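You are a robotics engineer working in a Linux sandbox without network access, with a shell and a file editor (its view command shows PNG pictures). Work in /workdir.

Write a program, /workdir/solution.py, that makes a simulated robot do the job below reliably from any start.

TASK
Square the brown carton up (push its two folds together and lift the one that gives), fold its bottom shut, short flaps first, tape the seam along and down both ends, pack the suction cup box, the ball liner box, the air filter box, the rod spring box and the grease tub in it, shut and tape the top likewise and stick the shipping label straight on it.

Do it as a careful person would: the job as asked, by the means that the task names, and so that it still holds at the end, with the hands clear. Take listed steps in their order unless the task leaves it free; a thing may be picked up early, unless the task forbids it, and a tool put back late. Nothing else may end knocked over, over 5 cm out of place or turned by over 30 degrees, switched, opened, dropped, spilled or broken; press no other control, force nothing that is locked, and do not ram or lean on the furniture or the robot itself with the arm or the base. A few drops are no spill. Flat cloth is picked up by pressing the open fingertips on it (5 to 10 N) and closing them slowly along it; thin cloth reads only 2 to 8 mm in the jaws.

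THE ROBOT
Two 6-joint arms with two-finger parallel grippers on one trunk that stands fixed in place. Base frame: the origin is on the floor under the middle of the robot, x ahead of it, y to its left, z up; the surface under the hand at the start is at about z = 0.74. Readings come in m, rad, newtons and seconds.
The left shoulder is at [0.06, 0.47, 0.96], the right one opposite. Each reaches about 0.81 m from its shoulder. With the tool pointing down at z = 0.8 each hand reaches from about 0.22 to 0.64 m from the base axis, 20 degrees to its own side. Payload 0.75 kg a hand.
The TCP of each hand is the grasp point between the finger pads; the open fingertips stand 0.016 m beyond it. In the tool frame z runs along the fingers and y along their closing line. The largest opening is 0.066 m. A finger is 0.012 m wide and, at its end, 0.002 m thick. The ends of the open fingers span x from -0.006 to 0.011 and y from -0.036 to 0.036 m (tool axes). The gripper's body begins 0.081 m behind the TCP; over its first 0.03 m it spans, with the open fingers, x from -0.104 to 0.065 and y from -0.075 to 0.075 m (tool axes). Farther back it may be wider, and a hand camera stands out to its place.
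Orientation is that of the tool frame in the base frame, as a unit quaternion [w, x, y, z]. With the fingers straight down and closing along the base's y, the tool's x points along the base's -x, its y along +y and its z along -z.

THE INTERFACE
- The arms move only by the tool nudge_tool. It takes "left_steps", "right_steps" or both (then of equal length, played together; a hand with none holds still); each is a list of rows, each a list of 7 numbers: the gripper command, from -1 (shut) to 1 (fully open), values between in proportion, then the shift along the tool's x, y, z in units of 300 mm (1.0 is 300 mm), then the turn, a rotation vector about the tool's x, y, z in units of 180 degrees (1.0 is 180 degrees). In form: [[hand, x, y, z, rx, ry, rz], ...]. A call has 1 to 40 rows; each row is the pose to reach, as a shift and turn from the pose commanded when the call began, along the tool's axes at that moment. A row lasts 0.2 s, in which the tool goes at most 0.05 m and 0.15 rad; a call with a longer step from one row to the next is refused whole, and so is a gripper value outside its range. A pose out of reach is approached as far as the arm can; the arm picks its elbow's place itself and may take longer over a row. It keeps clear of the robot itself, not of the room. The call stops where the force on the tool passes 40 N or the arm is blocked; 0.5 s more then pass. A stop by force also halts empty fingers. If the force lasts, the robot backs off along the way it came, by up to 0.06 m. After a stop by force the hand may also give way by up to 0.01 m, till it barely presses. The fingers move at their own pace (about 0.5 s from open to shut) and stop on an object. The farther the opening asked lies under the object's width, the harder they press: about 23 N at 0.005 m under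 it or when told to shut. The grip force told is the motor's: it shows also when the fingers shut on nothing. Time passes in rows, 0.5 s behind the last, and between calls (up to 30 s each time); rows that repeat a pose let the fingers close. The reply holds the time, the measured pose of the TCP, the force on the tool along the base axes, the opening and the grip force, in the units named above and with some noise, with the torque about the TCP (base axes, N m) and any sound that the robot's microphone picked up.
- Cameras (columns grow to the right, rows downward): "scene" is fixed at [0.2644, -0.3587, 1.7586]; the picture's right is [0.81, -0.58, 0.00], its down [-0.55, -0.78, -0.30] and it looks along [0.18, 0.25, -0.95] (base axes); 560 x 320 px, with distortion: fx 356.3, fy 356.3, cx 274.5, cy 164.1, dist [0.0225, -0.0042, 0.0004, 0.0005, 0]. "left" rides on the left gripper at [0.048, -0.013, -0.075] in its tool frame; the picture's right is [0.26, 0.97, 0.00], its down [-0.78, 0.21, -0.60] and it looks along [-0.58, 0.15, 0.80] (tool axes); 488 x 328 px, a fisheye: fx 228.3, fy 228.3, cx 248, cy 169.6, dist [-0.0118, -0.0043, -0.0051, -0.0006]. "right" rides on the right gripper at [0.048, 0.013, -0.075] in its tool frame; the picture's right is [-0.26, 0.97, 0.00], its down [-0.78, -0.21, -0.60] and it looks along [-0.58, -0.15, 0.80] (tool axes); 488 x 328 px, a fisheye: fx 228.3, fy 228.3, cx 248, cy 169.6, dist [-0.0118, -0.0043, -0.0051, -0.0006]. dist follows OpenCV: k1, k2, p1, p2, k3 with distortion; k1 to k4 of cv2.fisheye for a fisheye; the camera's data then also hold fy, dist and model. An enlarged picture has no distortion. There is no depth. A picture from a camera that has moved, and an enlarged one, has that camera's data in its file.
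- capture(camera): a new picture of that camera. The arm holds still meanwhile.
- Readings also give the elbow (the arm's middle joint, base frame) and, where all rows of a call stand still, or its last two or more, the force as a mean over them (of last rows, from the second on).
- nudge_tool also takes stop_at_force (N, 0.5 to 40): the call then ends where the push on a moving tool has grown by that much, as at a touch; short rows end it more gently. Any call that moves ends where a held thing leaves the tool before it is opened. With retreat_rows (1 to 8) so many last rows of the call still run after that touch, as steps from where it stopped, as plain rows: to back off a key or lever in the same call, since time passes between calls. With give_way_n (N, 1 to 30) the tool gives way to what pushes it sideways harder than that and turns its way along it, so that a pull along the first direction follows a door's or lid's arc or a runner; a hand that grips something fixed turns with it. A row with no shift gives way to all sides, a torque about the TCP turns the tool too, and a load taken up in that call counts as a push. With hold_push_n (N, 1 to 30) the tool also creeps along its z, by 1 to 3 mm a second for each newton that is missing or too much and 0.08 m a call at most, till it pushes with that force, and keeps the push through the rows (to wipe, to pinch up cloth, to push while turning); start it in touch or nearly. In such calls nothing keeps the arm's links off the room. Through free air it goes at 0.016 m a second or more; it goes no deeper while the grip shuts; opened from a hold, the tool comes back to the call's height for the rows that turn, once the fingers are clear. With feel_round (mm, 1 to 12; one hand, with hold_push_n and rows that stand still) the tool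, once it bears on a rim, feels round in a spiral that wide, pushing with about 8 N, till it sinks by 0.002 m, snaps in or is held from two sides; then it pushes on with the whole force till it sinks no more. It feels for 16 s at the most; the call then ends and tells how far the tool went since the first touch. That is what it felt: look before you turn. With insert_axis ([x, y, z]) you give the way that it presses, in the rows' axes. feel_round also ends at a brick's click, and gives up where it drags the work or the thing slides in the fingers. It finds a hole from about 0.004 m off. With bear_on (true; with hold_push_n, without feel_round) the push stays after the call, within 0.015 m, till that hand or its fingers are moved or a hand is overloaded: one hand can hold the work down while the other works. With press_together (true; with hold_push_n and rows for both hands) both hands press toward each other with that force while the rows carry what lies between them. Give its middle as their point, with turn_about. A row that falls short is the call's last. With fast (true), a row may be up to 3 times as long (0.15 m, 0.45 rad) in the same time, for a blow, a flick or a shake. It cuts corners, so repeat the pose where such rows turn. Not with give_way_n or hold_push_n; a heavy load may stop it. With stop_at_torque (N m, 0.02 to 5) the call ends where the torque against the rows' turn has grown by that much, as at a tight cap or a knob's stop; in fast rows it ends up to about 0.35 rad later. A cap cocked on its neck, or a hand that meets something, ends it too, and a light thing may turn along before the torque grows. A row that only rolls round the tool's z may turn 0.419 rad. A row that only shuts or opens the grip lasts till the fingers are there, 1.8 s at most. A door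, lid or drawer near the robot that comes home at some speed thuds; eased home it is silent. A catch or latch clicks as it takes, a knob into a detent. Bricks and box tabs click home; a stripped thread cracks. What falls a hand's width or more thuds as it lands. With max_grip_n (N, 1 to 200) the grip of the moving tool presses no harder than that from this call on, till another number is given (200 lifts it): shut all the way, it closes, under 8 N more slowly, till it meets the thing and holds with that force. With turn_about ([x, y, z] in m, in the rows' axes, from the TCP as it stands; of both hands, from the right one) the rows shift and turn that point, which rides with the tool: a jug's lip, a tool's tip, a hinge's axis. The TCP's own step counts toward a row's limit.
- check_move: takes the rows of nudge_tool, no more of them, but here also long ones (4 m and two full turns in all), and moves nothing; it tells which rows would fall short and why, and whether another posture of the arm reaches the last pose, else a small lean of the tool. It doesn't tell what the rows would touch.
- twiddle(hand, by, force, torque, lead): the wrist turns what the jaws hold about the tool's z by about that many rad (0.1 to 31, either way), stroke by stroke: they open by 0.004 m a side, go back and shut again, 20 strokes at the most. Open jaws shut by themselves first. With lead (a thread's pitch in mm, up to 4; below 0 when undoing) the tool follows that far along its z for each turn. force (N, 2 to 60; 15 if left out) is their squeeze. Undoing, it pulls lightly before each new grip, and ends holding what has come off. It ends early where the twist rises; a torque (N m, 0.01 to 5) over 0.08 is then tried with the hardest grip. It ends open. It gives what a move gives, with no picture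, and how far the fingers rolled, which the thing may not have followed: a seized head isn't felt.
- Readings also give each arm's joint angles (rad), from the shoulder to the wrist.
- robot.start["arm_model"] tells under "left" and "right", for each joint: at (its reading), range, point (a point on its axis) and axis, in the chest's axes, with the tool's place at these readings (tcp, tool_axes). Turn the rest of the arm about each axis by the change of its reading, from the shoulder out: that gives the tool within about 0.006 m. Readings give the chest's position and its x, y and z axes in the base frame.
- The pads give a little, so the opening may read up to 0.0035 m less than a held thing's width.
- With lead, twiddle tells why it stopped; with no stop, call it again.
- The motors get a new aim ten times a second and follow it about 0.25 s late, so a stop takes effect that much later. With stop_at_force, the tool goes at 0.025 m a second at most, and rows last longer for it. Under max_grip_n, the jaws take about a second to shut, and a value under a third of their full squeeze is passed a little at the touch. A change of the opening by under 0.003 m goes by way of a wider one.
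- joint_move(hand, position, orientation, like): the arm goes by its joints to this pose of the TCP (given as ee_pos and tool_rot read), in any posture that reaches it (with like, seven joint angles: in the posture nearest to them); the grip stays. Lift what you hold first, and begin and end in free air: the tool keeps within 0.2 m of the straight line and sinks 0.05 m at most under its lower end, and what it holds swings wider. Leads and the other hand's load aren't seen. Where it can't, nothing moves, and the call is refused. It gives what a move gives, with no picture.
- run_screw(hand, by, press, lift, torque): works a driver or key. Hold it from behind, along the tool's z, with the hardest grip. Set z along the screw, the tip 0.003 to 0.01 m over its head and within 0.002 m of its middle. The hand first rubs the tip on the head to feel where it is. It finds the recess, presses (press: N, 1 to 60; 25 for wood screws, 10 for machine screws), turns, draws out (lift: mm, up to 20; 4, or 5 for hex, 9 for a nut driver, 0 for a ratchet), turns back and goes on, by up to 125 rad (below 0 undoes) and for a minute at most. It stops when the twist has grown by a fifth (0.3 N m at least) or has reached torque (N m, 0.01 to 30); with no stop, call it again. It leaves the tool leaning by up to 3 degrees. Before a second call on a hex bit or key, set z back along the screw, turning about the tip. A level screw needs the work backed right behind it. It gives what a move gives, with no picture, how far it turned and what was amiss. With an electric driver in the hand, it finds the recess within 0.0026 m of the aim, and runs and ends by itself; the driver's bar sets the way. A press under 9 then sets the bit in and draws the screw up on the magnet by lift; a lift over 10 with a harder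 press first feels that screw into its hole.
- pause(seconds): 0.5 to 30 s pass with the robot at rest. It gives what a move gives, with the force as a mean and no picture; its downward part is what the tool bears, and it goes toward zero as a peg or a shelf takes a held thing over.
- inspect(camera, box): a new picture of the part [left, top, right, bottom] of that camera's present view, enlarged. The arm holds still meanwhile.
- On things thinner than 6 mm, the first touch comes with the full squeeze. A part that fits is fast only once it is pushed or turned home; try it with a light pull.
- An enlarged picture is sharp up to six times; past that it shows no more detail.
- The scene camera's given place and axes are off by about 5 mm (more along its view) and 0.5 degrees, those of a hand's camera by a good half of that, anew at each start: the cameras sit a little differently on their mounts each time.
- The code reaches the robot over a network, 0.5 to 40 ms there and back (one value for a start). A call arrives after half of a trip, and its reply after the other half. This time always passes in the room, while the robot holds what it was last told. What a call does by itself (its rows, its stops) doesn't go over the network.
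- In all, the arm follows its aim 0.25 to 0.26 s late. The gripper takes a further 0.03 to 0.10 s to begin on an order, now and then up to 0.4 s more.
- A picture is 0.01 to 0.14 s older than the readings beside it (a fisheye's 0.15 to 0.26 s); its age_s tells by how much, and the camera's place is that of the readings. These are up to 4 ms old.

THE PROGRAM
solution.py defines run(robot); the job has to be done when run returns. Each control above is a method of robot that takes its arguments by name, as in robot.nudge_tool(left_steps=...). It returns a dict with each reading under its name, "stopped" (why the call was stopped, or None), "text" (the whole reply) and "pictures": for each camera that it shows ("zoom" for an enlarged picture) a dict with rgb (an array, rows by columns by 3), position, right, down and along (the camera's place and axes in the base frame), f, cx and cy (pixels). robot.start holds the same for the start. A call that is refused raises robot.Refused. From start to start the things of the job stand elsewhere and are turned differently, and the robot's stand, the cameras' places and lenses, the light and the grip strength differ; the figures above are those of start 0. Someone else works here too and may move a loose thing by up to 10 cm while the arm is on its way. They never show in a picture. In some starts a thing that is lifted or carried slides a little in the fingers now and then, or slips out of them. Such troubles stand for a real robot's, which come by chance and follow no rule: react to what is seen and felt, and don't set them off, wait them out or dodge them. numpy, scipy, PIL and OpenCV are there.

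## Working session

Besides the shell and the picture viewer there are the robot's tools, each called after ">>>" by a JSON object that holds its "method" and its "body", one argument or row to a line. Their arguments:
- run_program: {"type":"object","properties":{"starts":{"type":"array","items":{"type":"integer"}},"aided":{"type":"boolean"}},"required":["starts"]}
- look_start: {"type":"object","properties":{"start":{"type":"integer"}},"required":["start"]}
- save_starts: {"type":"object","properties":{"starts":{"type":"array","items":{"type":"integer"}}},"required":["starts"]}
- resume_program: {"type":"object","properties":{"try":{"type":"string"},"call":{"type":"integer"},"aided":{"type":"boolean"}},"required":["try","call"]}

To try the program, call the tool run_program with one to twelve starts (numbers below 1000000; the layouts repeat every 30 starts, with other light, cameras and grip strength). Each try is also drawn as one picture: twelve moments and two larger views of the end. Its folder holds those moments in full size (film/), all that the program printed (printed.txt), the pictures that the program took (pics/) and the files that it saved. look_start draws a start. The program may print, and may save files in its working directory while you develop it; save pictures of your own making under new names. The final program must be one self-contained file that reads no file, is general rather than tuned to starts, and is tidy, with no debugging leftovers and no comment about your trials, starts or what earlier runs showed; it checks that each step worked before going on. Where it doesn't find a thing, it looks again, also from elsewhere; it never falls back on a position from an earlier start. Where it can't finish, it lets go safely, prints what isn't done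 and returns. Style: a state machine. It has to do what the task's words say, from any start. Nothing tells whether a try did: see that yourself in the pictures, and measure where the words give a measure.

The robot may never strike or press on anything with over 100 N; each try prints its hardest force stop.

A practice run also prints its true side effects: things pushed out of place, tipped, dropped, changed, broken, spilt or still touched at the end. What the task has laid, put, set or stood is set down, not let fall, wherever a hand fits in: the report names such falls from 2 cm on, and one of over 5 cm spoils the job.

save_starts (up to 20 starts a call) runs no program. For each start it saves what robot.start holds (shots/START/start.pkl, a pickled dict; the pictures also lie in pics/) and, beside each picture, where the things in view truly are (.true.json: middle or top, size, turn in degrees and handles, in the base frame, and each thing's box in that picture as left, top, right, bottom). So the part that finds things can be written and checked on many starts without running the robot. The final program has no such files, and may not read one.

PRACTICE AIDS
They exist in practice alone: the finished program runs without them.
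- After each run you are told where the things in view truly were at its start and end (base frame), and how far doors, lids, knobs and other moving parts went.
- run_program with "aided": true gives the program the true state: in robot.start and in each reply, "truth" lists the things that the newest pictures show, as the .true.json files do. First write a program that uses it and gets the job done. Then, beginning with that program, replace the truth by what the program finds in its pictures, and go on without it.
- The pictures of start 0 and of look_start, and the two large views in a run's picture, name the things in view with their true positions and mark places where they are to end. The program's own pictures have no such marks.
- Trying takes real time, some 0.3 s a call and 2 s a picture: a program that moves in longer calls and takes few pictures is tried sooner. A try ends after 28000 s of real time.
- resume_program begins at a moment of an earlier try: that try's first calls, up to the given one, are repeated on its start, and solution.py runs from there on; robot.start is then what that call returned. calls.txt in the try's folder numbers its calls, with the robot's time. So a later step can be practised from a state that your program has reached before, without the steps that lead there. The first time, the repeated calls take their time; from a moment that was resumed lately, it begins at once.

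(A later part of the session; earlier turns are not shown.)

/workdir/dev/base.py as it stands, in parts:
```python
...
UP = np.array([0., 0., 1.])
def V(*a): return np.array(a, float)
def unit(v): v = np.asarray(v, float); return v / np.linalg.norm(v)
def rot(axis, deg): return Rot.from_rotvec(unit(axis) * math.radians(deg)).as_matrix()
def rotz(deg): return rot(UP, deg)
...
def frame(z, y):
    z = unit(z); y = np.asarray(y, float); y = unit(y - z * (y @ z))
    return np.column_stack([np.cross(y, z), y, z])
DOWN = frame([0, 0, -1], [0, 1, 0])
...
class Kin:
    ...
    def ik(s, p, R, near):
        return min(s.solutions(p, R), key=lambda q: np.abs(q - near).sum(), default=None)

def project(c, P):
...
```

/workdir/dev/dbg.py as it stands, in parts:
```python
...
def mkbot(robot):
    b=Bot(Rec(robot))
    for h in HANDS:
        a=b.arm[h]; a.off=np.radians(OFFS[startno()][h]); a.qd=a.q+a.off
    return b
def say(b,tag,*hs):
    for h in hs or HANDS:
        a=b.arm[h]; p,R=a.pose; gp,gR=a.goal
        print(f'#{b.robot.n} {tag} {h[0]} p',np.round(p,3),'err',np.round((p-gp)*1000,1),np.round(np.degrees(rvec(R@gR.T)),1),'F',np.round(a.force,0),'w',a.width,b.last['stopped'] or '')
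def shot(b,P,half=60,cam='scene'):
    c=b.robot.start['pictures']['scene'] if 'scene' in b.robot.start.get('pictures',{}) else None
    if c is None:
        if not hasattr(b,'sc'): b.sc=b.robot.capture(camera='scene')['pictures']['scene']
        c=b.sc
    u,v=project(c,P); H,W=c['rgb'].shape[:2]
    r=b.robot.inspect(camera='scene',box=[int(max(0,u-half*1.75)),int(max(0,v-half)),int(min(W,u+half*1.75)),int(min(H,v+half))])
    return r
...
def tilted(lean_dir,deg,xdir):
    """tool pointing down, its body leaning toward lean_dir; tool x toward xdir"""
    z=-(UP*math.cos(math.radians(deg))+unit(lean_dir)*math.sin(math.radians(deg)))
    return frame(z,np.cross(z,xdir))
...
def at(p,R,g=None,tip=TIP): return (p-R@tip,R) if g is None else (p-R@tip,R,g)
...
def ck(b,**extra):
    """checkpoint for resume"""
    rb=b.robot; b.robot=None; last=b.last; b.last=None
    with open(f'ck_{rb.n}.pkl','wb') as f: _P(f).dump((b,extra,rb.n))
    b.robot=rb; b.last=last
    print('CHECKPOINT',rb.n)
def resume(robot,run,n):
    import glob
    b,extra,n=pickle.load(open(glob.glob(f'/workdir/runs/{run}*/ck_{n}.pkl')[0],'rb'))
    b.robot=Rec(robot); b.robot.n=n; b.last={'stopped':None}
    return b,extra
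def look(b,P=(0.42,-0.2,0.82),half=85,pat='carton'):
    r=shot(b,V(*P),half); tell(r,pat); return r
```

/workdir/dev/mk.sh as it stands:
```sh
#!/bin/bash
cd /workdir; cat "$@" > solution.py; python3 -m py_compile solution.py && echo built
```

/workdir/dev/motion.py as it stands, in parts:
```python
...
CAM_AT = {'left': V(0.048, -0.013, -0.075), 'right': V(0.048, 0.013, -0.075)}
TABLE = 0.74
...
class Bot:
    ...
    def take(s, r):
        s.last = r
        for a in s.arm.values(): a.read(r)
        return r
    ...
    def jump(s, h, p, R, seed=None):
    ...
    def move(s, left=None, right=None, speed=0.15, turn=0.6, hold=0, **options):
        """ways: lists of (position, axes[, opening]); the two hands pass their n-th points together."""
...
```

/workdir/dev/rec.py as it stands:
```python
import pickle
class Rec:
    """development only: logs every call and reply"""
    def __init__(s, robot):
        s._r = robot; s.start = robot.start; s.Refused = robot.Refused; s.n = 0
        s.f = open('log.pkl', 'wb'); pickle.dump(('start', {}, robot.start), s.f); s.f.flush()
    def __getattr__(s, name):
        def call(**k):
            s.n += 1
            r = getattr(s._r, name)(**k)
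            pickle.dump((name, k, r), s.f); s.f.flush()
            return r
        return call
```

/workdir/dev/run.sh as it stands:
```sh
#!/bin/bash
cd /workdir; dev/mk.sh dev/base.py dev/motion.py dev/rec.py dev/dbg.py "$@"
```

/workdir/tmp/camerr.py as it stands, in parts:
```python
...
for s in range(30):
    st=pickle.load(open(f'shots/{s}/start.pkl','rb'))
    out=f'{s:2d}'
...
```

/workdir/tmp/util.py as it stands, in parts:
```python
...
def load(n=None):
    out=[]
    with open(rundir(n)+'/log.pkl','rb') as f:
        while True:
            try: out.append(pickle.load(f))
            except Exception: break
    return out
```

View /workdir/tmp/a.png

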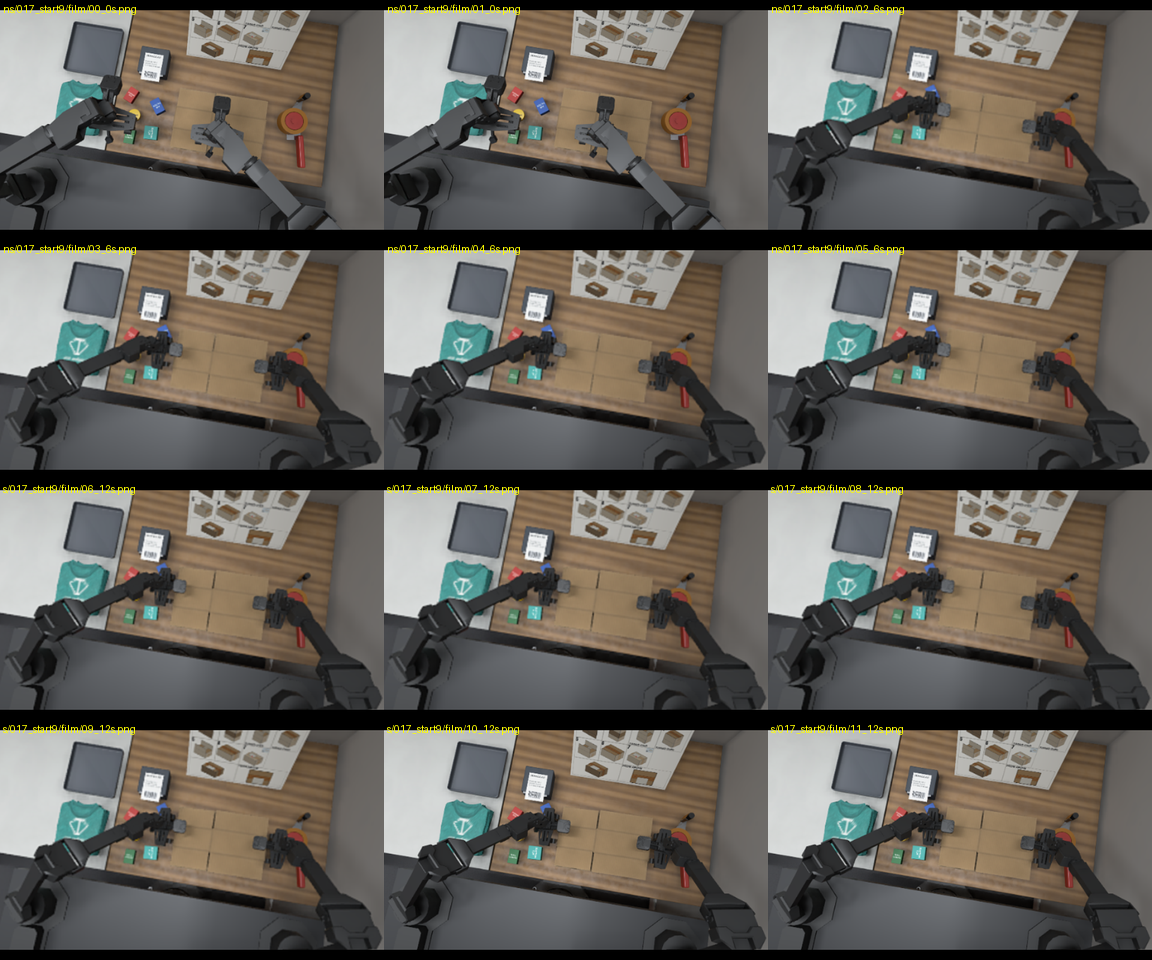

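>>> {"method": "run_program", "body": {
  "starts": [9],
  "aided": true
}}

```text
start 9: the program ran to its end; ended at 29 s after 19 calls; force stops 1, the hardest at 40 N; side effects: none; picture: runs/018_start9/film.png
truly, at the start (base frame, m): suction cup box middle [0.324, 0.103, 0.76], turned -176.0 degrees; brown carton inside top [0.365, -0.095, 0.823], turned -90.0 degrees; ball liner box middle [0.295, 0.19, 0.755], turned -90.0 degrees; air filter box middle [0.44, 0.096, 0.76], turned 127.0 degrees; rod spring box middle [0.471, 0.218, 0.754], turned 67.0 degrees; grease tub middle [0.386, 0.185, 0.759], turned -86.0 degrees; shipping label middle [0.59, 0.14, 0.815], turned -90.0 degrees; brown carton front bottom flap middle [0.319, -0.095, 0.742], turned to 0.0 degrees (shut 90.0, open 0.0); brown carton left bottom flap middle [0.323, -0.06, 0.748], turned to 0.0 degrees (shut 90.0, open 0.0); brown carton back bottom flap middle [0.319, -0.255, 0.751], turned to 0.0 degrees (shut 90.0, open 0.0); brown carton left wall middle [0.41, -0.06, 0.748], turned to 2.0 degrees (shut 90.0, open 0.0); brown carton back wall middle [0.41, -0.255, 0.751], turned to 178.0 degrees (shut 90.0, open 0.0); brown carton left top flap middle [0.497, -0.06, 0.748], turned to 0.0 degrees (shut 90.0, open 0.0); brown carton front top flap middle [0.501, -0.095, 0.742], turned to 0.0 degrees (shut 90.0, open 0.0); brown carton back top flap middle [0.501, -0.255, 0.751], turned to 0.0 degrees (shut 90.0, open 0.0); folded teal t-shirt middle [0.386, 0.41, 0.791], turned -90.0 degrees
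truly, at the end (base frame, m): brown carton middle [0.422, -0.207, 0.743], turned -92.0 degrees; suction cup box middle [0.324, 0.103, 0.76], turned -176.0 degrees; brown carton inside top [0.377, -0.205, 0.824], turned -92.0 degrees; ball liner box middle [0.295, 0.19, 0.755], turned -90.0 degrees; air filter box middle [0.44, 0.096, 0.76], turned 127.0 degrees; rod spring box middle [0.471, 0.218, 0.754], turned 67.0 degrees; grease tub middle [0.386, 0.185, 0.759], turned -86.0 degrees; shipping label middle [0.59, 0.14, 0.815], turned -90.0 degrees; brown carton left wall middle [0.423, -0.161, 0.785], turned to 28.8 degrees (shut 90.0, open 0.0); brown carton left top flap middle [0.511, -0.164, 0.786], turned to 0.0 degrees (shut 90.0, open 0.0); brown carton left bottom flap middle [0.336, -0.158, 0.784], turned to 0.0 degrees (shut 90.0, open 0.0); brown carton front top flap middle [0.513, -0.211, 0.745], turned to 1.0 degrees (shut 90.0, open 0.0); brown carton front bottom flap middle [0.331, -0.204, 0.742], turned to 0.8 degrees (shut 90.0, open 0.0); red tape gun middle [0.434, -0.486, 0.769], turned 10.0 degrees; brown carton right wall middle [0.415, -0.393, 0.783], turned to 28.8 degrees (shut 90.0, open 0.0); brown carton back wall middle [0.416, -0.347, 0.825], turned to 151.2 degrees (shut 90.0, open 0.0)
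truly, parts that move: brown carton front bottom flap turns from 90 (shut) to 0 (open) degrees: 0 at the start, 0 to 0.8 on the way, 0.8 at the end; brown carton left bottom flap turns from 90 (shut) to 0 (open) degrees: 0 at the start, 0 to 0 on the way, 0 at the end; brown carton back bottom flap turns from 90 (shut) to 0 (open) degrees: 0 at the start, 0 to 0 on the way, 0 at the end; brown carton left wall turns from 90 (shut) to 0 (open) degrees: 2 at the start, 2 to 77.3 on the way, 28.8 at the end; brown carton back wall turns from 90 (shut) to 0 (open) degrees: 178 at the start, 102.7 to 178 on the way, 151.2 at the end; brown carton left top flap turns from 90 (shut) to 0 (open) degrees: 0 at the start, 0 to 0 on the way, 0 at the end; brown carton front top flap turns from 90 (shut) to 0 (open) degrees: 0 at the start, 0 to 1 on the way, 1 at the end; brown carton back top flap turns from 90 (shut) to 0 (open) degrees: 0 at the start, 0 to 0 on the way, 0 at the end
0.066 
#6 th25 r p [ 0.408 -0.377  0.81 ] err [ -1.7 -13.1  -3.2] [-0.7  0.7 -1.2] F [ 3. -6. -3.] w 0.066 
    c back bottom flap 0; c back top flap 0; c back wall 163; c front bottom flap 0; c front top flap 0; c left bottom flap 0; c left top flap 0; c left wall 17
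#8 th40 l p [0.433 0.004 0.761] err [22.6 21.3  1.5] [ 1.  -0.4  1.5] F [-6. 16. 11.] w 0.0658 
#8 th40 r p [ 0.411 -0.383  0.846] err [  0.8 -17.8  -2.1] [-1.   0.5 -1.5] F [ 0. -9. -1.] w 0.066 
    c back bottom flap 0; c back top flap 0; c back wall 162; c front bottom flap 0; c front top flap 0; c left bottom flap 0; c left top flap 0; c left wall 18
#10 th60 l p [ 0.427 -0.035  0.762] err [17.4 15.9 -1.8] [ 0.5 -0.5  1.3] F [-3.  9.  2.] w 0.0659 
#10 th60 r p [ 0.409 -0.372  0.884] err [-0.8 -8.  -0.4] [-0.6  0.1 -0.4] F [-0. -4. -1.] w 0.066 
    c [0.418, -0.158, 0.744] y-90.0 t1; c back bottom flap 0; c back wall 124; c front top flap 0; c left bottom flap 0; c left top flap 0; c left wall 56; c right bottom flap -0; c right top flap -0
#12 th75 l p [ 0.43  -0.063  0.762] err [20.3 17.4 -0.9] [ 0.7 -0.6  1.8] F [-2. 10.  4.] w 0.0658 
#12 th75 r p [ 0.412 -0.364  0.904] err [ 2.1 -7.5  3.7] [-0.5 -0.4 -0.7] F [ 1. -3.  3.] w 0.066 
    c [0.421, -0.187, 0.744] y-90.0 t1; c back bottom flap 0; c back wall 109; c front top flap 0; c left bottom flap 0; c left top flap 0; c left wall 71; c right bottom flap -0; c right top flap -0
#14 th90 l p [ 0.436 -0.078  0.761] err [ 0.3  0.5 -0.6] [0. 0. 0.] F [ 3. -3. -2.] w 0.0658 stopped in row 4 (left hand): the force on the tool passed its limit at 40 N (the readings are from after the stop); the commanded pose is now the measured one
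#14 th90 r p [ 0.414 -0.363  0.91 ] err [-0.5 -0.  -0.4] [ 0.   0.1 -0.1] F [ 3. -1.  1.] w 0.066 stopped in row 4 (left hand): the force on the tool passed its limit at 40 N (the readings are from after the stop); the commanded pose is now the measured one
    c [0.425, -0.204, 0.745] y-91.0 t1; c back bottom flap 0; c back wall 103; c front top flap 0; c left bottom flap 0; c left top flap 0; c left wall 77; c right bottom flap -0; c right top flap -0
CHECKPOINT 15
    c [0.422, -0.207, 0.743] y-92.0 t1; c back top flap 0; c back wall 151; c front bottom flap 1; c front top flap 1; c left bottom flap 0; c left top flap 0; c left wall 29
    c [0.422, -0.207, 0.743] y-92.0 t1; c back top flap 0; c back wall 151; c front bottom flap 1; c front top flap 1; c left bottom flap 0; c left top flap 0; c left wall 29
```

```bash
cd /workdir && cat > dev/e2.py <<'EOF'
def run(robot):
    b=mkbot(robot)
    a=V(0,-1,0); bb=V(1,0,0); O=V(0.41,0.02,TABLE)   # left fold
    RL=tilted(-a,24,-a); RR=tilted(a,10,a)
    b.move(left=[at(O-a*0.012+UP*0.12,RL,0.066),at(O-a*0.012+UP*0.015,RL)],right=[at(O+a*0.405+UP*0.12,RR,0.066),at(O+a*0.405+UP*0.015,RR)])
    b.move(left=at(O-a*0.012+UP*0.005,RL),right=at(O+a*0.405+UP*0.002,RR),speed=0.02); say(b,'down')
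    b.move(left=at(O+a*0.012+UP*0.005,RL),speed=0.02); say(b,'in')
    b.move(right=[at(O+a*(0.39-d)+UP*z,RR) for d,z in ((0.0,0.002),(0.005,0.025),(0.036,0.025))],speed=0.02,hold=2); say(b,f'push')
    look(b,pat='wall')
    C=V(-0.005,0,0)
    for th in (25,40,60,75,90,105):
        t=math.radians(th); s=0.012+0.11*(1-math.cos(t))
        RL=tilted(-a,np.interp(th,[10,60,105],[24,35,58]),-a); RR=tilted(a,np.interp(th,[10,90],[10,-5]),a)
        ov=np.interp(th,[10,25,60],[0.03,0.03,0.012]); h=np.interp(th,[25,60],[0.007,0.02])
        st=b.move(left=at(O+a*(s+(h-0.005)/math.tan(t))+UP*h,RL),right=at(O+a*(s-ov+0.23+0.16*math.cos(t))+UP*(0.16*math.sin(t)),RR,tip=C),speed=0.04,hold=1)
        say(b,f'th{th}'); look(b,pat='wall')
        if st: break
    ck(b)
    p,R=b.arm['right'].goal
    b.move(right=[(p+a*0.06+UP*0.03,R),(p+a*0.16+UP*0.05,R)],speed=0.06,hold=1); look(b,pat='wall')
EOF
dev/run.sh dev/e2.py
```

```text
built
```

>>> {"method": "run_program", "body": {
  "starts": [9],
  "aided": true
}}

```text
start 9: the program ran to its end; ended at 25 s after 19 calls; force stops 0; side effects: kit carton is still touched; kit carton left is still touched; picture: runs/019_start9/film.png
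truly, at the start (base frame, m): suction cup box middle [0.324, 0.103, 0.76], turned -176.0 degrees; brown carton inside top [0.365, -0.095, 0.823], turned -90.0 degrees; ball liner box middle [0.295, 0.19, 0.755], turned -90.0 degrees; air filter box middle [0.44, 0.096, 0.76], turned 127.0 degrees; rod spring box middle [0.471, 0.218, 0.754], turned 67.0 degrees; grease tub middle [0.386, 0.185, 0.759], turned -86.0 degrees; shipping label middle [0.59, 0.14, 0.815], turned -90.0 degrees; brown carton front bottom flap middle [0.319, -0.095, 0.742], turned to 0.0 degrees (shut 90.0, open 0.0); brown carton left bottom flap middle [0.323, -0.06, 0.748], turned to 0.0 degrees (shut 90.0, open 0.0); brown carton back bottom flap middle [0.319, -0.255, 0.751], turned to 0.0 degrees (shut 90.0, open 0.0); brown carton left wall middle [0.41, -0.06, 0.748], turned to 2.0 degrees (shut 90.0, open 0.0); brown carton back wall middle [0.41, -0.255, 0.751], turned to 178.0 degrees (shut 90.0, open 0.0); brown carton left top flap middle [0.497, -0.06, 0.748], turned to 0.0 degrees (shut 90.0, open 0.0); brown carton front top flap middle [0.501, -0.095, 0.742], turned to 0.0 degrees (shut 90.0, open 0.0); brown carton back top flap middle [0.501, -0.255, 0.751], turned to 0.0 degrees (shut 90.0, open 0.0); folded teal t-shirt middle [0.386, 0.41, 0.791], turned -90.0 degrees
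truly, at the end (base frame, m): brown carton middle [0.406, -0.237, 0.75], turned -89.0 degrees; suction cup box middle [0.324, 0.103, 0.76], turned -176.0 degrees; brown carton inside top [0.361, -0.243, 0.831], turned -89.0 degrees; ball liner box middle [0.295, 0.19, 0.755], turned -90.0 degrees; air filter box middle [0.44, 0.096, 0.76], turned 127.0 degrees; rod spring box middle [0.471, 0.218, 0.754], turned 67.0 degrees; grease tub middle [0.386, 0.185, 0.759], turned -86.0 degrees; shipping label middle [0.59, 0.14, 0.815], turned -90.0 degrees; brown carton left wall middle [0.405, -0.183, 0.812], turned to 44.2 degrees (shut 90.0, open 0.0); brown carton left top flap middle [0.493, -0.182, 0.813], turned to 0.0 degrees (shut 90.0, open 0.0); brown carton left bottom flap middle [0.318, -0.184, 0.812], turned to 0.0 degrees (shut 90.0, open 0.0); brown carton back wall middle [0.407, -0.36, 0.857], turned to 135.8 degrees (shut 90.0, open 0.0); brown carton front top flap middle [0.497, -0.236, 0.75], turned to 0.4 degrees (shut 90.0, open 0.0); brown carton right wall middle [0.408, -0.415, 0.794], turned to 44.2 degrees (shut 90.0, open 0.0); brown carton back top flap middle [0.499, -0.358, 0.857], turned to 0.0 degrees (shut 90.0, open 0.0); brown carton front bottom flap middle [0.315, -0.239, 0.75], turned to 0.5 degrees (shut 90.0, open 0.0)
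truly, parts that move: brown carton front bottom flap turns from 90 (shut) to 0 (open) degrees: 0 at the start, 0 to 0.5 on the way, 0.5 at the end; brown carton left bottom flap turns from 90 (shut) to 0 (open) degrees: 0 at the start, 0 to 0 on the way, 0 at the end; brown carton back bottom flap turns from 90 (shut) to 0 (open) degrees: 0 at the start, 0 to 0 on the way, 0 at the end; brown carton left wall turns from 90 (shut) to 0 (open) degrees: 2 at the start, 2 to 108.2 on the way, 44.2 at the end; brown carton back wall turns from 90 (shut) to 0 (open) degrees: 178 at the start, 71.8 to 178 on the way, 135.8 at the end; brown carton left top flap turns from 90 (shut) to 0 (open) degrees: 0 at the start, 0 to 0 on the way, 0 at the end; brown carton front top flap turns from 90 (shut) to 0 (open) degrees: 0 at the start, 0 to 0.4 on the way, 0.4 at the end; brown carton back top flap turns from 90 (shut) to 0 (open) degrees: 0 at the start, 0 to 0 on the way, 0 at the end
#2 down l p [0.408 0.037 0.761] err [-2.3  2.5 -0. ] [0.2 0.5 0. ] F [-6.  5.  6.] w 0.0658 
#2 down r p [ 0.404 -0.384  0.757] err [-6.2  0.3 -1.5] [-0.2  0.9  0. ] F [-5.  0.  4.] w 0.0658 
#3 in l p [0.415 0.018 0.761] err [ 5.1  6.8 -0.2] [0.4 0.1 0.2] F [-6. 11.  4.] w 0.0658 
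#3 in r p [ 0.404 -0.384  0.757] err [-5.9  0.1 -1.5] [-0.1  0.8  0. ] F [-3. -0.  5.] w 0.0655 
#4 push l p [0.426 0.028 0.761] err [16.3 16.9 -0.5] [ 1.2 -0.4  0.5] F [-3. 14. 10.] w 0.066 
#4 push r p [ 0.414 -0.372  0.776] err [  3.8 -38.7  -5.2] [-2.   0.5 -1.6] F [ -6. -23.   3.] w 0.066 
    c back wall 171; c left wall 9
#6 th25 l p [0.432 0.021 0.761] err [22.2 23.5 -1.9] [ 1.3 -0.6  1.6] F [-3. 16.  9.] w 0.0658 
#6 th25 r p [ 0.411 -0.373  0.803] err [  0.5 -20.5  -3.8] [-1.1  0.5 -1.3] F [ -0. -10.  -2.] w 0.066 
    c back wall 161; c left wall 19
#8 th40 l p [0.435 0.007 0.761] err [25.2 28.6 -7.2] [ 1.8 -0.3  2.1] F [-5. 17.  3.] w 0.0658 
#8 th40 r p [ 0.411 -0.37   0.841] err [  1.2 -17.   -1.4] [-0.8  0.1 -1.3] F [-0. -8. -1.] w 0.066 
    c back wall 146; c left wall 34
#10 th60 l p [ 0.432 -0.026  0.768] err [21.7 23.3 -7.7] [ 1.4 -0.2  1.5] F [-4. 13.  2.] w 0.0658 
#10 th60 r p [ 0.413 -0.365  0.883] err [  2.9 -14.7   4.7] [-0.7 -0.4 -0.9] F [-1. -8.  4.] w 0.066 
    c back wall 124; c left wall 56
#12 th75 l p [ 0.432 -0.046  0.767] err [22.1 23.2 -7.6] [ 1.5 -0.4  1.6] F [-2. 12.  2.] w 0.0658 
#12 th75 r p [ 0.416 -0.35   0.904] err [  5.6 -12.3   9.1] [-0.6 -1.4 -0.9] F [-2. -7.  8.] w 0.066 
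    c back wall 109; c left wall 71
#14 th90 l p [ 0.415 -0.086  0.77 ] err [ 4.6  6.2 -3.4] [ 0.6 -0.2  0.5] F [-5.  8.  2.] w 0.066 
#14 th90 r p [ 0.412 -0.328  0.903] err [ 1.8 -2.5  2.3] [-0.3 -0.2 -0. ] F [-2. -3.  4.] w 0.066 
    c back wall 81; c left wall 99
#16 th105 l p [ 0.422 -0.104  0.769] err [12.1 11.1 -3.3] [0.6 0.3 1.5] F [-4. 10.  3.] w 0.066 
#16 th105 r p [ 0.411 -0.32   0.897] err [ 0.9 -7.9  1.5] [-0.7  0.2 -0.5] F [-5. -6.  3.] w 0.066 
    c back wall 72; c left wall 108
CHECKPOINT 17
    c back wall 136; c left wall 44
```

```bash
cd /workdir && cat > dev/e3.py <<'EOF'
def run(robot):
    b,_=resume(robot,'019',17)
    a=V(0,-1,0)
    b.take(b.robot.pause(seconds=30)); say(b,'paused'); look(b,pat='wall')
    p,R=b.arm['right'].goal; pl,Rl=b.arm['left'].goal
    for d,z in ((0.03,0.01),(0.06,0.01),(0.09,0.0),(0.12,-0.01),(0.15,-0.03),(0.19,-0.03)):
        b.move(right=(p+a*d+UP*z,R),speed=0.03,hold=1); say(b,f'{d}','right'); look(b,pat='wall')
    b.move(left=(pl-a*0.05+UP*0.03,Rl),speed=0.03,hold=1); look(b,pat='wall')
    b.take(b.robot.pause(seconds=30)); look(b,pat='wall')
EOF
dev/run.sh dev/e3.py
```

```text
built
```

>>> {"method": "resume_program", "body": {
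  "try": "019_start9",
  "call": 17,
  "aided": true
}}

```text
start 9: the program ran to its end; ended at 97 s after 19 calls; force stops 0; side effects: none; picture: runs/020_start9/film.png
truly, at the start (base frame, m): suction cup box middle [0.324, 0.103, 0.76], turned -176.0 degrees; brown carton inside top [0.365, -0.095, 0.823], turned -90.0 degrees; ball liner box middle [0.295, 0.19, 0.755], turned -90.0 degrees; air filter box middle [0.44, 0.096, 0.76], turned 127.0 degrees; rod spring box middle [0.471, 0.218, 0.754], turned 67.0 degrees; grease tub middle [0.386, 0.185, 0.759], turned -86.0 degrees; shipping label middle [0.59, 0.14, 0.815], turned -90.0 degrees; brown carton front bottom flap middle [0.319, -0.095, 0.742], turned to 0.0 degrees (shut 90.0, open 0.0); brown carton left bottom flap middle [0.323, -0.06, 0.748], turned to 0.0 degrees (shut 90.0, open 0.0); brown carton back bottom flap middle [0.319, -0.255, 0.751], turned to 0.0 degrees (shut 90.0, open 0.0); brown carton left wall middle [0.41, -0.06, 0.748], turned to 2.0 degrees (shut 90.0, open 0.0); brown carton back wall middle [0.41, -0.255, 0.751], turned to 178.0 degrees (shut 90.0, open 0.0); brown carton left top flap middle [0.497, -0.06, 0.748], turned to 0.0 degrees (shut 90.0, open 0.0); brown carton front top flap middle [0.501, -0.095, 0.742], turned to 0.0 degrees (shut 90.0, open 0.0); brown carton back top flap middle [0.501, -0.255, 0.751], turned to 0.0 degrees (shut 90.0, open 0.0); folded teal t-shirt middle [0.386, 0.41, 0.791], turned -90.0 degrees
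truly, at the end (base frame, m): brown carton middle [0.42, -0.234, 0.742], turned -90.0 degrees; suction cup box middle [0.324, 0.103, 0.76], turned -176.0 degrees; brown carton inside top [0.375, -0.234, 0.823], turned -90.0 degrees; ball liner box middle [0.295, 0.19, 0.755], turned -90.0 degrees; air filter box middle [0.44, 0.096, 0.76], turned 127.0 degrees; rod spring box middle [0.471, 0.218, 0.754], turned 67.0 degrees; grease tub middle [0.386, 0.185, 0.759], turned -86.0 degrees; shipping label middle [0.59, 0.14, 0.815], turned -90.0 degrees; brown carton left wall middle [0.419, -0.164, 0.81], turned to 54.3 degrees (shut 90.0, open 0.0); red tape gun middle [0.434, -0.486, 0.769], turned 10.0 degrees; brown carton right wall middle [0.42, -0.397, 0.808], turned to 54.3 degrees (shut 90.0, open 0.0); brown carton left bottom flap middle [0.332, -0.164, 0.81], turned to 0.0 degrees (shut 90.0, open 0.0); brown carton left top flap middle [0.507, -0.164, 0.81], turned to 0.0 degrees (shut 90.0, open 0.0); brown carton right bottom flap middle [0.333, -0.397, 0.807], turned to -0.0 degrees (shut 90.0, open 0.0); brown carton right top flap middle [0.508, -0.397, 0.807], turned to 0.0 degrees (shut 90.0, open 0.0); brown carton back wall middle [0.42, -0.327, 0.875], turned to 125.7 degrees (shut 90.0, open 0.0)
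truly, parts that move: brown carton front bottom flap turns from 90 (shut) to 0 (open) degrees: 0 at the start, 0 to 0.3 on the way, 0.3 at the end; brown carton left bottom flap turns from 90 (shut) to 0 (open) degrees: 0 at the start, 0 to 0 on the way, 0 at the end; brown carton back bottom flap turns from 90 (shut) to 0 (open) degrees: 0 at the start, 0 to 0 on the way, 0 at the end; brown carton left wall turns from 90 (shut) to 0 (open) degrees: 2 at the start, 2 to 108.9 on the way, 54.3 at the end; brown carton back wall turns from 90 (shut) to 0 (open) degrees: 178 at the start, 71.1 to 178 on the way, 125.7 at the end; brown carton left top flap turns from 90 (shut) to 0 (open) degrees: 0 at the start, 0 to 0 on the way, 0 at the end; brown carton front top flap turns from 90 (shut) to 0 (open) degrees: 0 at the start, 0 to 0.3 on the way, 0.3 at the end; brown carton back top flap turns from 90 (shut) to 0 (open) degrees: 0 at the start, 0 to 0 on the way, 0 at the end
#18 paused l p [ 0.424 -0.105  0.769] err [13.6 10.2 -3.1] [0.3 0.3 1.5] F [-1.  7.  1.] w 0.066 
#18 paused r p [ 0.413 -0.319  0.896] err [ 2.8 -7.   1.3] [-0.8 -0.1 -0.4] F [-3. -6.  4.] w 0.066 
    c back wall 71; c left wall 109
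#21 0.03 r p [ 0.41  -0.342  0.904] err [ 0.3 -0.4 -1.1] [-0.2  0.1  0. ] F [ 5.  2. -2.] w 0.066 
    c back wall 78; c left wall 102
#23 0.06 r p [ 0.41  -0.372  0.904] err [-0.2  0.4 -0.8] [-0.2 -0.1  0.1] F [4. 1. 0.] w 0.066 
    c back wall 88; c left wall 92
#25 0.09 r p [ 0.41  -0.403  0.896] err [-0.1 -0.8  1.1] [-0.1 -0.4 -0. ] F [5. 1. 1.] w 0.066 
    c back wall 99; c left wall 81
#27 0.12 r p [ 0.41  -0.432  0.887] err [0.1 0.3 1.9] [ 0.  -0.6 -0.1] F [2. 1. 1.] w 0.066 
    c back wall 110; c left wall 70
#29 0.15 r p [ 0.409 -0.46   0.864] err [-1.5  1.7 -1.3] [0.  0.2 0. ] F [1. 1. 3.] w 0.066 
    c back wall 126; c left wall 54
#31 0.19 r p [ 0.408 -0.501  0.862] err [-2.5  1.2 -2.8] [-0.1  0.4  0.1] F [-1.  2.  1.] w 0.066 
    c left wall 54
    c back wall 126; c left wall 54
    c back wall 126; c left wall 54
```

```bash
cd /workdir && cat > dev/e3.py <<'EOF'
def run(robot):
    b,_=resume(robot,'019',17)
    a=V(0,-1,0); C=V(-0.005,0,0)
    p,R=b.arm['right'].goal; pl,Rl=b.arm['left'].goal
    c0=p+R@C; t0=math.radians(108)
    RR=tilted(a,-20,a)
    b.move(right=at(c0-UP*0.008,RR,tip=C),speed=0.03,hold=1); say(b,'lean'); look(b,pat='wall')
    for th,back in ((115,0.02),(125,0.06),(135,0.12),(145,0.16),(150,0.16)):
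        t=math.radians(th)
        st=b.move(left=(pl-a*back+UP*back*0.5,Rl),right=at(c0-UP*0.015+a*0.16*(math.cos(t)-math.cos(t0))+UP*0.16*(math.sin(t)-math.sin(t0)),RR,tip=C),speed=0.03,hold=1)
        say(b,f'th{th}'); look(b,pat='wall')
    ck(b)
    for th in (135,120,105,90,75,60):
        t=math.radians(th)
        st=b.move(right=at(c0+UP*0.0+a*0.16*(math.cos(t)-math.cos(t0))+UP*0.16*(math.sin(t)-math.sin(t0)),RR,tip=C),speed=0.03,hold=1)
        say(b,f'th{th}','right'); look(b,pat='wall')
EOF
dev/run.sh dev/e3.py
```

```text
built
```

>>> {"method": "resume_program", "body": {
  "try": "019_start9",
  "call": 17,
  "aided": true
}}

```text
start 9: the program ran to its end; ended at 47 s after 25 calls; force stops 0; side effects: none; picture: runs/021_start9/film.png
truly, at the start (base frame, m): suction cup box middle [0.324, 0.103, 0.76], turned -176.0 degrees; brown carton inside top [0.365, -0.095, 0.823], turned -90.0 degrees; ball liner box middle [0.295, 0.19, 0.755], turned -90.0 degrees; air filter box middle [0.44, 0.096, 0.76], turned 127.0 degrees; rod spring box middle [0.471, 0.218, 0.754], turned 67.0 degrees; grease tub middle [0.386, 0.185, 0.759], turned -86.0 degrees; shipping label middle [0.59, 0.14, 0.815], turned -90.0 degrees; brown carton front bottom flap middle [0.319, -0.095, 0.742], turned to 0.0 degrees (shut 90.0, open 0.0); brown carton left bottom flap middle [0.323, -0.06, 0.748], turned to 0.0 degrees (shut 90.0, open 0.0); brown carton back bottom flap middle [0.319, -0.255, 0.751], turned to 0.0 degrees (shut 90.0, open 0.0); brown carton left wall middle [0.41, -0.06, 0.748], turned to 2.0 degrees (shut 90.0, open 0.0); brown carton back wall middle [0.41, -0.255, 0.751], turned to 178.0 degrees (shut 90.0,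 open 0.0); brown carton left top flap middle [0.497, -0.06, 0.748], turned to 0.0 degrees (shut 90.0, open 0.0); brown carton front top flap middle [0.501, -0.095, 0.742], turned to 0.0 degrees (shut 90.0, open 0.0); brown carton back top flap middle [0.501, -0.255, 0.751], turned to 0.0 degrees (shut 90.0, open 0.0); folded teal t-shirt middle [0.386, 0.41, 0.791], turned -90.0 degrees
truly, at the end (base frame, m): brown carton middle [0.421, -0.152, 0.742], turned -89.0 degrees; suction cup box middle [0.324, 0.103, 0.76], turned -176.0 degrees; brown carton inside top [0.377, -0.152, 0.823], turned -89.0 degrees; ball liner box middle [0.295, 0.19, 0.755], turned -90.0 degrees; air filter box middle [0.44, 0.096, 0.76], turned 127.0 degrees; rod spring box middle [0.471, 0.218, 0.754], turned 67.0 degrees; grease tub middle [0.386, 0.185, 0.759], turned -86.0 degrees; shipping label middle [0.59, 0.14, 0.815], turned -90.0 degrees; brown carton left wall middle [0.42, -0.046, 0.823], turned to 82.1 degrees (shut 90.0, open 0.0); red tape gun middle [0.434, -0.486, 0.769], turned 10.0 degrees; brown carton left bottom flap middle [0.333, -0.047, 0.823], turned to 0.3 degrees (shut 90.0, open 0.0); brown carton left top flap middle [0.508, -0.045, 0.823], turned to -0.1 degrees (shut 90.0, open 0.0); brown carton right wall middle [0.423, -0.28, 0.823], turned to 82.1 degrees (shut 90.0, open 0.0); brown carton right bottom flap middle [0.335, -0.279, 0.823], turned to 1.5 degrees (shut 90.0, open 0.0); brown carton right top flap middle [0.51, -0.279, 0.822], turned to 0.0 degrees (shut 90.0, open 0.0); label feeder middle [0.616, 0.14, 0.777], turned -90.0 degrees
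truly, parts that move: brown carton front bottom flap turns from 90 (shut) to 0 (open) degrees: 0 at the start, 0 to 0.2 on the way, 0.2 at the end; brown carton left bottom flap turns from 90 (shut) to 0 (open) degrees: 0 at the start, -0.1 to 0.3 on the way, 0.3 at the end; brown carton back bottom flap turns from 90 (shut) to 0 (open) degrees: 0 at the start, 0 to 0 on the way, 0 at the end; brown carton left wall turns from 90 (shut) to 0 (open) degrees: 2 at the start, 2 to 131.6 on the way, 82.1 at the end; brown carton back wall turns from 90 (shut) to 0 (open) degrees: 178 at the start, 48.4 to 178 on the way, 97.9 at the end; brown carton left top flap turns from 90 (shut) to 0 (open) degrees: 0 at the start, -0.1 to 0 on the way, -0.1 at the end; brown carton front top flap turns from 90 (shut) to 0 (open) degrees: 0 at the start, 0 to 0.3 on the way, 0.3 at the end; brown carton back top flap turns from 90 (shut) to 0 (open) degrees: 0 at the start, 0 to 0.1 on the way, 0.1 at the end
#18 lean l p [ 0.425 -0.103  0.769] err [14.5 12.  -2.4] [0.4 0.4 1.7] F [-3. 10.  3.] w 0.066 
#18 lean r p [ 0.412 -0.317  0.898] err [ 1.7 -5.3  9.6] [-0.3 -0.5 -0.1] F [-6. -6. 14.] w 0.066 
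    c back wall 70; c left wall 110; c right wall 110
#21 th115 l p [ 0.426 -0.082  0.773] err [16.5 13.3 -8.5] [0.5 0.8 2.2] F [ 7.  0. -5.] w 0.066 
#21 th115 r p [ 0.412 -0.301  0.879] err [ 2.  -7.   4.7] [-0.6 -0.2 -0.3] F [-4. -5. 10.] w 0.066 
    c back wall 57; c left wall 123; c right wall 123
#23 th125 l p [ 0.408 -0.054  0.798] err [-1.8  0.6 -4. ] [ 0.4  0.1 -0.3] F [ 3. -5. -5.] w 0.066 
#23 th125 r p [ 0.409 -0.272  0.859] err [-1.2 -2.1 -0.9] [-0.3  0.1 -0.2] F [-4. -4.  2.] w 0.066 
    c back wall 54; c left wall 126; c right wall 126
#25 th135 l p [0.408 0.005 0.829] err [-2.   0.4 -3. ] [ 0.3 -0.2 -0.2] F [ 4. -4. -4.] w 0.066 
#25 th135 r p [ 0.411 -0.25   0.842] err [ 0.7 -1.9  0.2] [-0.2  0.1 -0.3] F [-4. -5.  2.] w 0.066 
    c back wall 50; c left wall 130; c right wall 130
#27 th145 l p [0.409 0.045 0.849] err [-1.2  0.2 -3. ] [ 0.2 -0.   0.1] F [ 4. -5. -2.] w 0.066 
#27 th145 r p [ 0.411 -0.233  0.821] err [ 0.8 -2.4  0.4] [-0.3  0.1 -0.6] F [-3. -5.  3.] w 0.066 
    c back wall 50; c left wall 130; c right wall 130
#29 th150 l p [0.414 0.052 0.847] err [ 4.4  7.4 -4.8] [ 0.6 -0.3  0.6] F [ 3.  2. -4.] w 0.066 
#29 th150 r p [ 0.416 -0.232  0.814] err [ 6.  -9.   5.2] [-1.  -0.3 -1. ] F [ -6. -11.  10.] w 0.066 
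    c back wall 48; c left wall 132; c right wall 132
CHECKPOINT 30
#31 th135 r p [ 0.409 -0.248  0.855] err [-1.1  0.2 -2.2] [-0.3  0.3  0.1] F [ 5.  5. -2.] w 0.066 
    c back wall 67; c left wall 113; c right wall 113
#33 th120 r p [ 0.409 -0.28   0.881] err [-1.5  0.9 -1.6] [0.1 0.4 0.1] F [ 5.  4. -2.] w 0.066 
    c back wall 84; c left wall 96; c right wall 96
#35 th105 r p [ 0.41  -0.318  0.898] err [-0.5  1.6 -1. ] [0.2 0.2 0.1] F [ 5.  3. -2.] w 0.066 
    c back wall 98; c left wall 82; c right wall 82
#37 th90 r p [ 0.409 -0.36   0.903] err [-0.6  1.7 -1.3] [ 0.1  0.1 -0.1] F [ 5.  4. -1.] w 0.066 
    c back wall 98; c left wall 82; c right wall 82
#39 th75 r p [ 0.409 -0.401  0.899] err [-1.4  1.2  0. ] [ 0. -0. -0.] F [ 5.  2. -2.] w 0.066 
    c back wall 98; c left wall 82; c right wall 82
#41 th60 r p [ 0.409 -0.441  0.882] err [-0.7  0.7 -0.2] [ 0.4 -0.3 -0.1] F [ 4.  2. -1.] w 0.066 
    c left wall 82; c right wall 82
```

```bash
cd /workdir
cat > tmp/plan.py <<'EOF'
import sys,pickle,json; sys.path.insert(0,'dev')
from base import *
ims=[]
for s in map(int,sys.argv[1:]):
    st=pickle.load(open(f'shots/{s}/start.pkl','rb')); c=st['pictures']['scene']
    xs=np.arange(0.85,0.15,-0.003); ys=np.arange(0.42,-0.72,-0.003)
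    P=np.stack(np.broadcast_arrays(xs[:,None],ys[None,:],0.75),-1)
    uv=project(c,P).astype(np.float32)
    im=cv2.remap(c['rgb'][...,::-1].copy(),uv[...,0],uv[...,1],cv2.INTER_LINEAR)
    for x in np.arange(0.2,0.9,0.1):
        for y in np.arange(-0.7,0.45,0.1):
            cv2.circle(im,(int((0.42-y)/0.003),int((0.85-x)/0.003)),2 if abs(y)<0.01 or abs(x-0.5)<0.01 else 1,(255,255,0),-1)
    cv2.putText(im,str(s),(5,20),0,0.7,(0,0,255),2)
    ims.append(im)
while len(ims)%4: ims.append(ims[0]*0)
cv2.imwrite('tmp/a.png',np.vstack([np.hstack(ims[i:i+4]) for i in range(0,len(ims),4)]))
EOF
python3 tmp/plan.py $(seq 0 15); cp tmp/a.png tmp/b.png; python3 tmp/plan.py $(seq 16 29)
```

```text
(no output)
```

View /workdir/tmp/b.png

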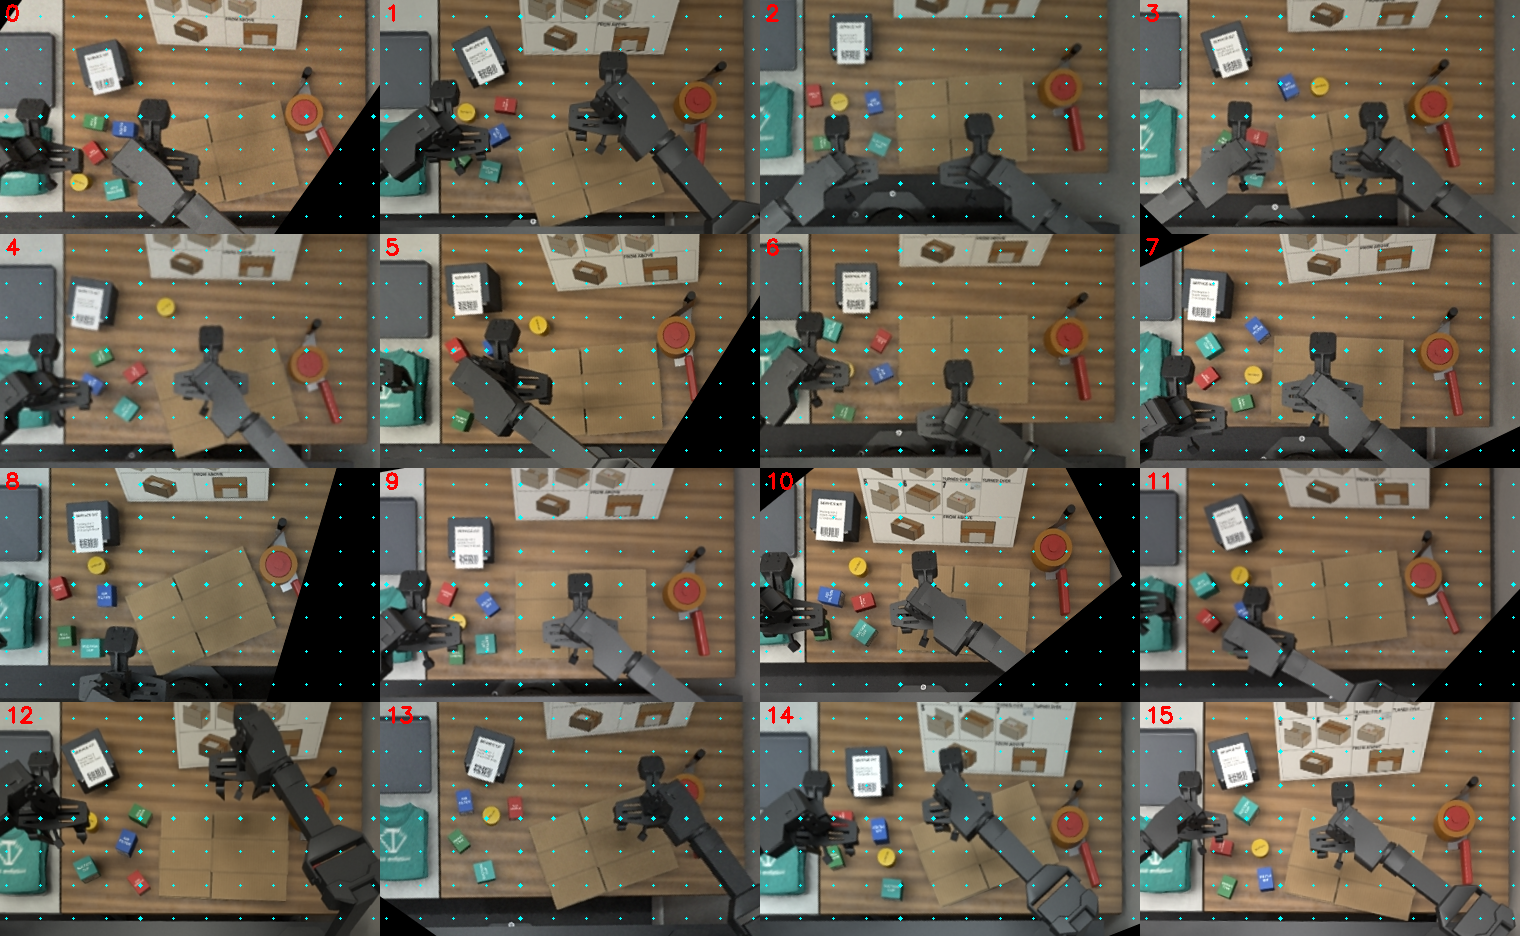

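View /workdir/tmp/a.png

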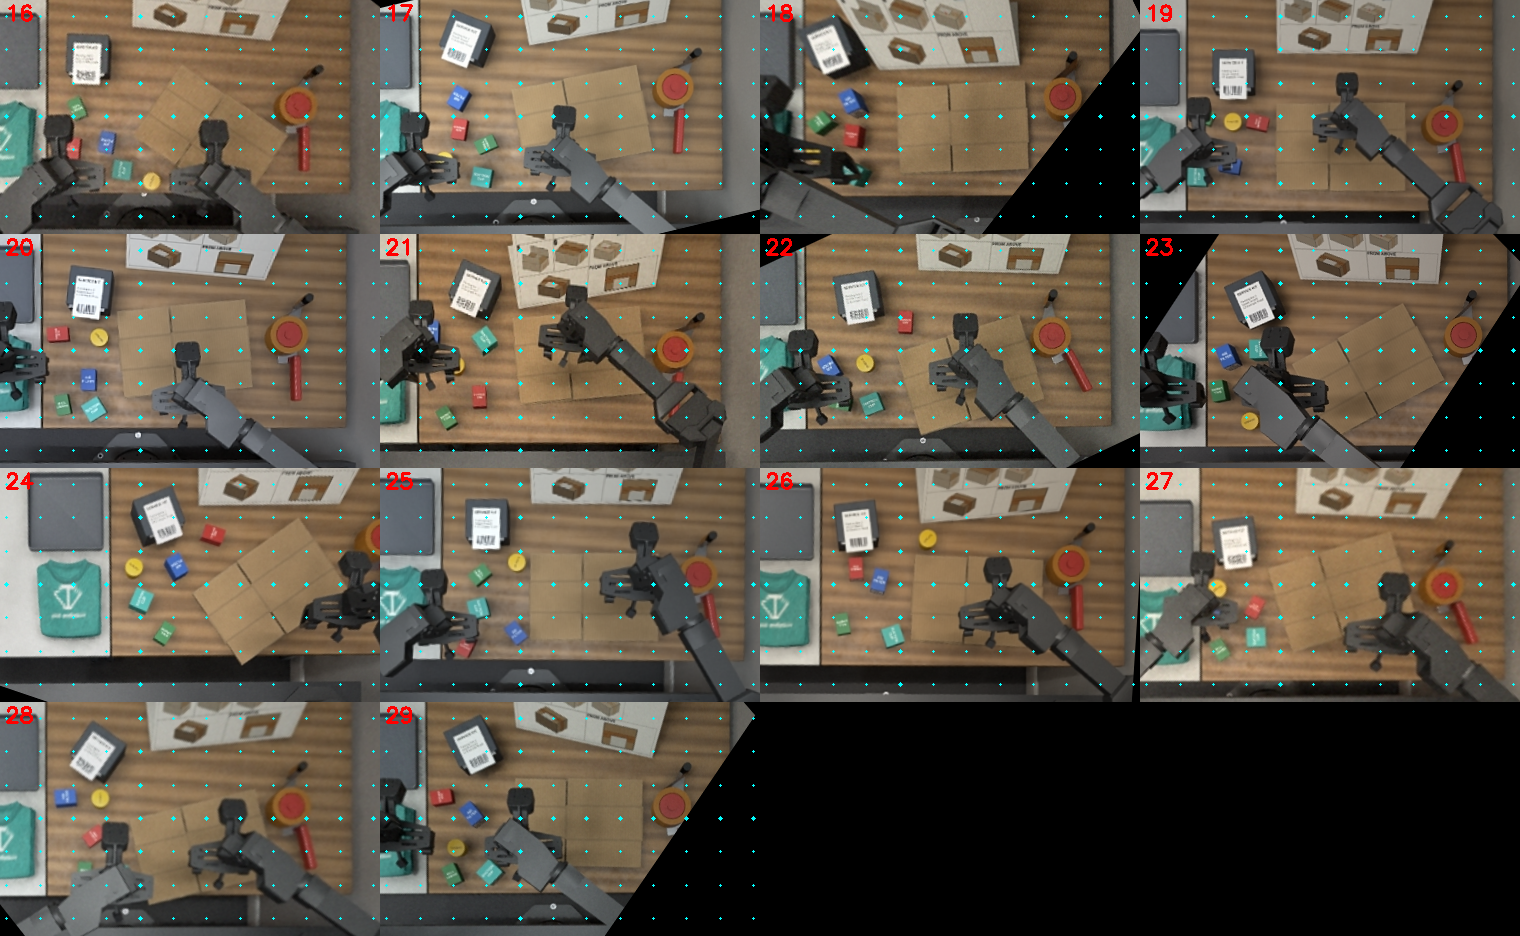

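```bash
cd /workdir && cat > dev/e4.py <<'EOF'
def run(robot):
    b=mkbot(robot)
    G=V(0.434,-0.486,0.769); u=rotz(10)@V(1,0,0); v=np.cross(UP,u)
    b.move(left=(V(0.25,0.35,1.05),DOWN),right=(V(0.25,-0.25,1.05),DOWN))
    r=shot(b,G,45); print([t for t in r['truth'] if 'gun' in t['name']])
    def view(cam,target):
        a=b.arm['right']; z=unit(target-cam)
        Rc=frame(V(-0.58,-0.15,0.80),V(-0.26,0.97,0))
        best=None
        for roll in range(0,360,20):
            R=rot(z,roll)@frame(z,np.cross(z,V(0.3,1,0.1)))@Rc.T
            p=cam-R@CAM_AT['right']; q=a.kin.ik(p,R,a.qd)
            if q is None or q[2]<0.5: continue
            low=min((p+R@V(*k))[2] for k in [(0,.036,.016),(0,-.036,.016),(-.115,0,-.1),(.062,0,-.08),(0,.075,-.08),(0,-.075,-.08)])
            c=np.abs(q-a.qd).sum()
            if low>0.82 and (best is None or c<best[0]): best=(c,p,R)
        if best is None: print('no view'); return
        b.jump('right',*best[1:]); b.robot.pause(seconds=0.5)
        c=b.robot.capture(camera='right')['pictures']['right']
        uu,vv=project(c,target); 
        b.robot.inspect(camera='right',box=[int(uu-110),int(vv-110),int(uu+110),int(vv+110)])
    view(G+u*0.08+UP*0.16,G+u*0.09)
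    view(G-u*0.04+UP*0.2,G-u*0.04)
    view(G+u*0.08+v*0.12+UP*0.13,G+u*0.1)
    view(G-u*0.06+v*0.14+UP*0.14,G-u*0.05)
EOF
dev/run.sh dev/e4.py
```

```text
built
```

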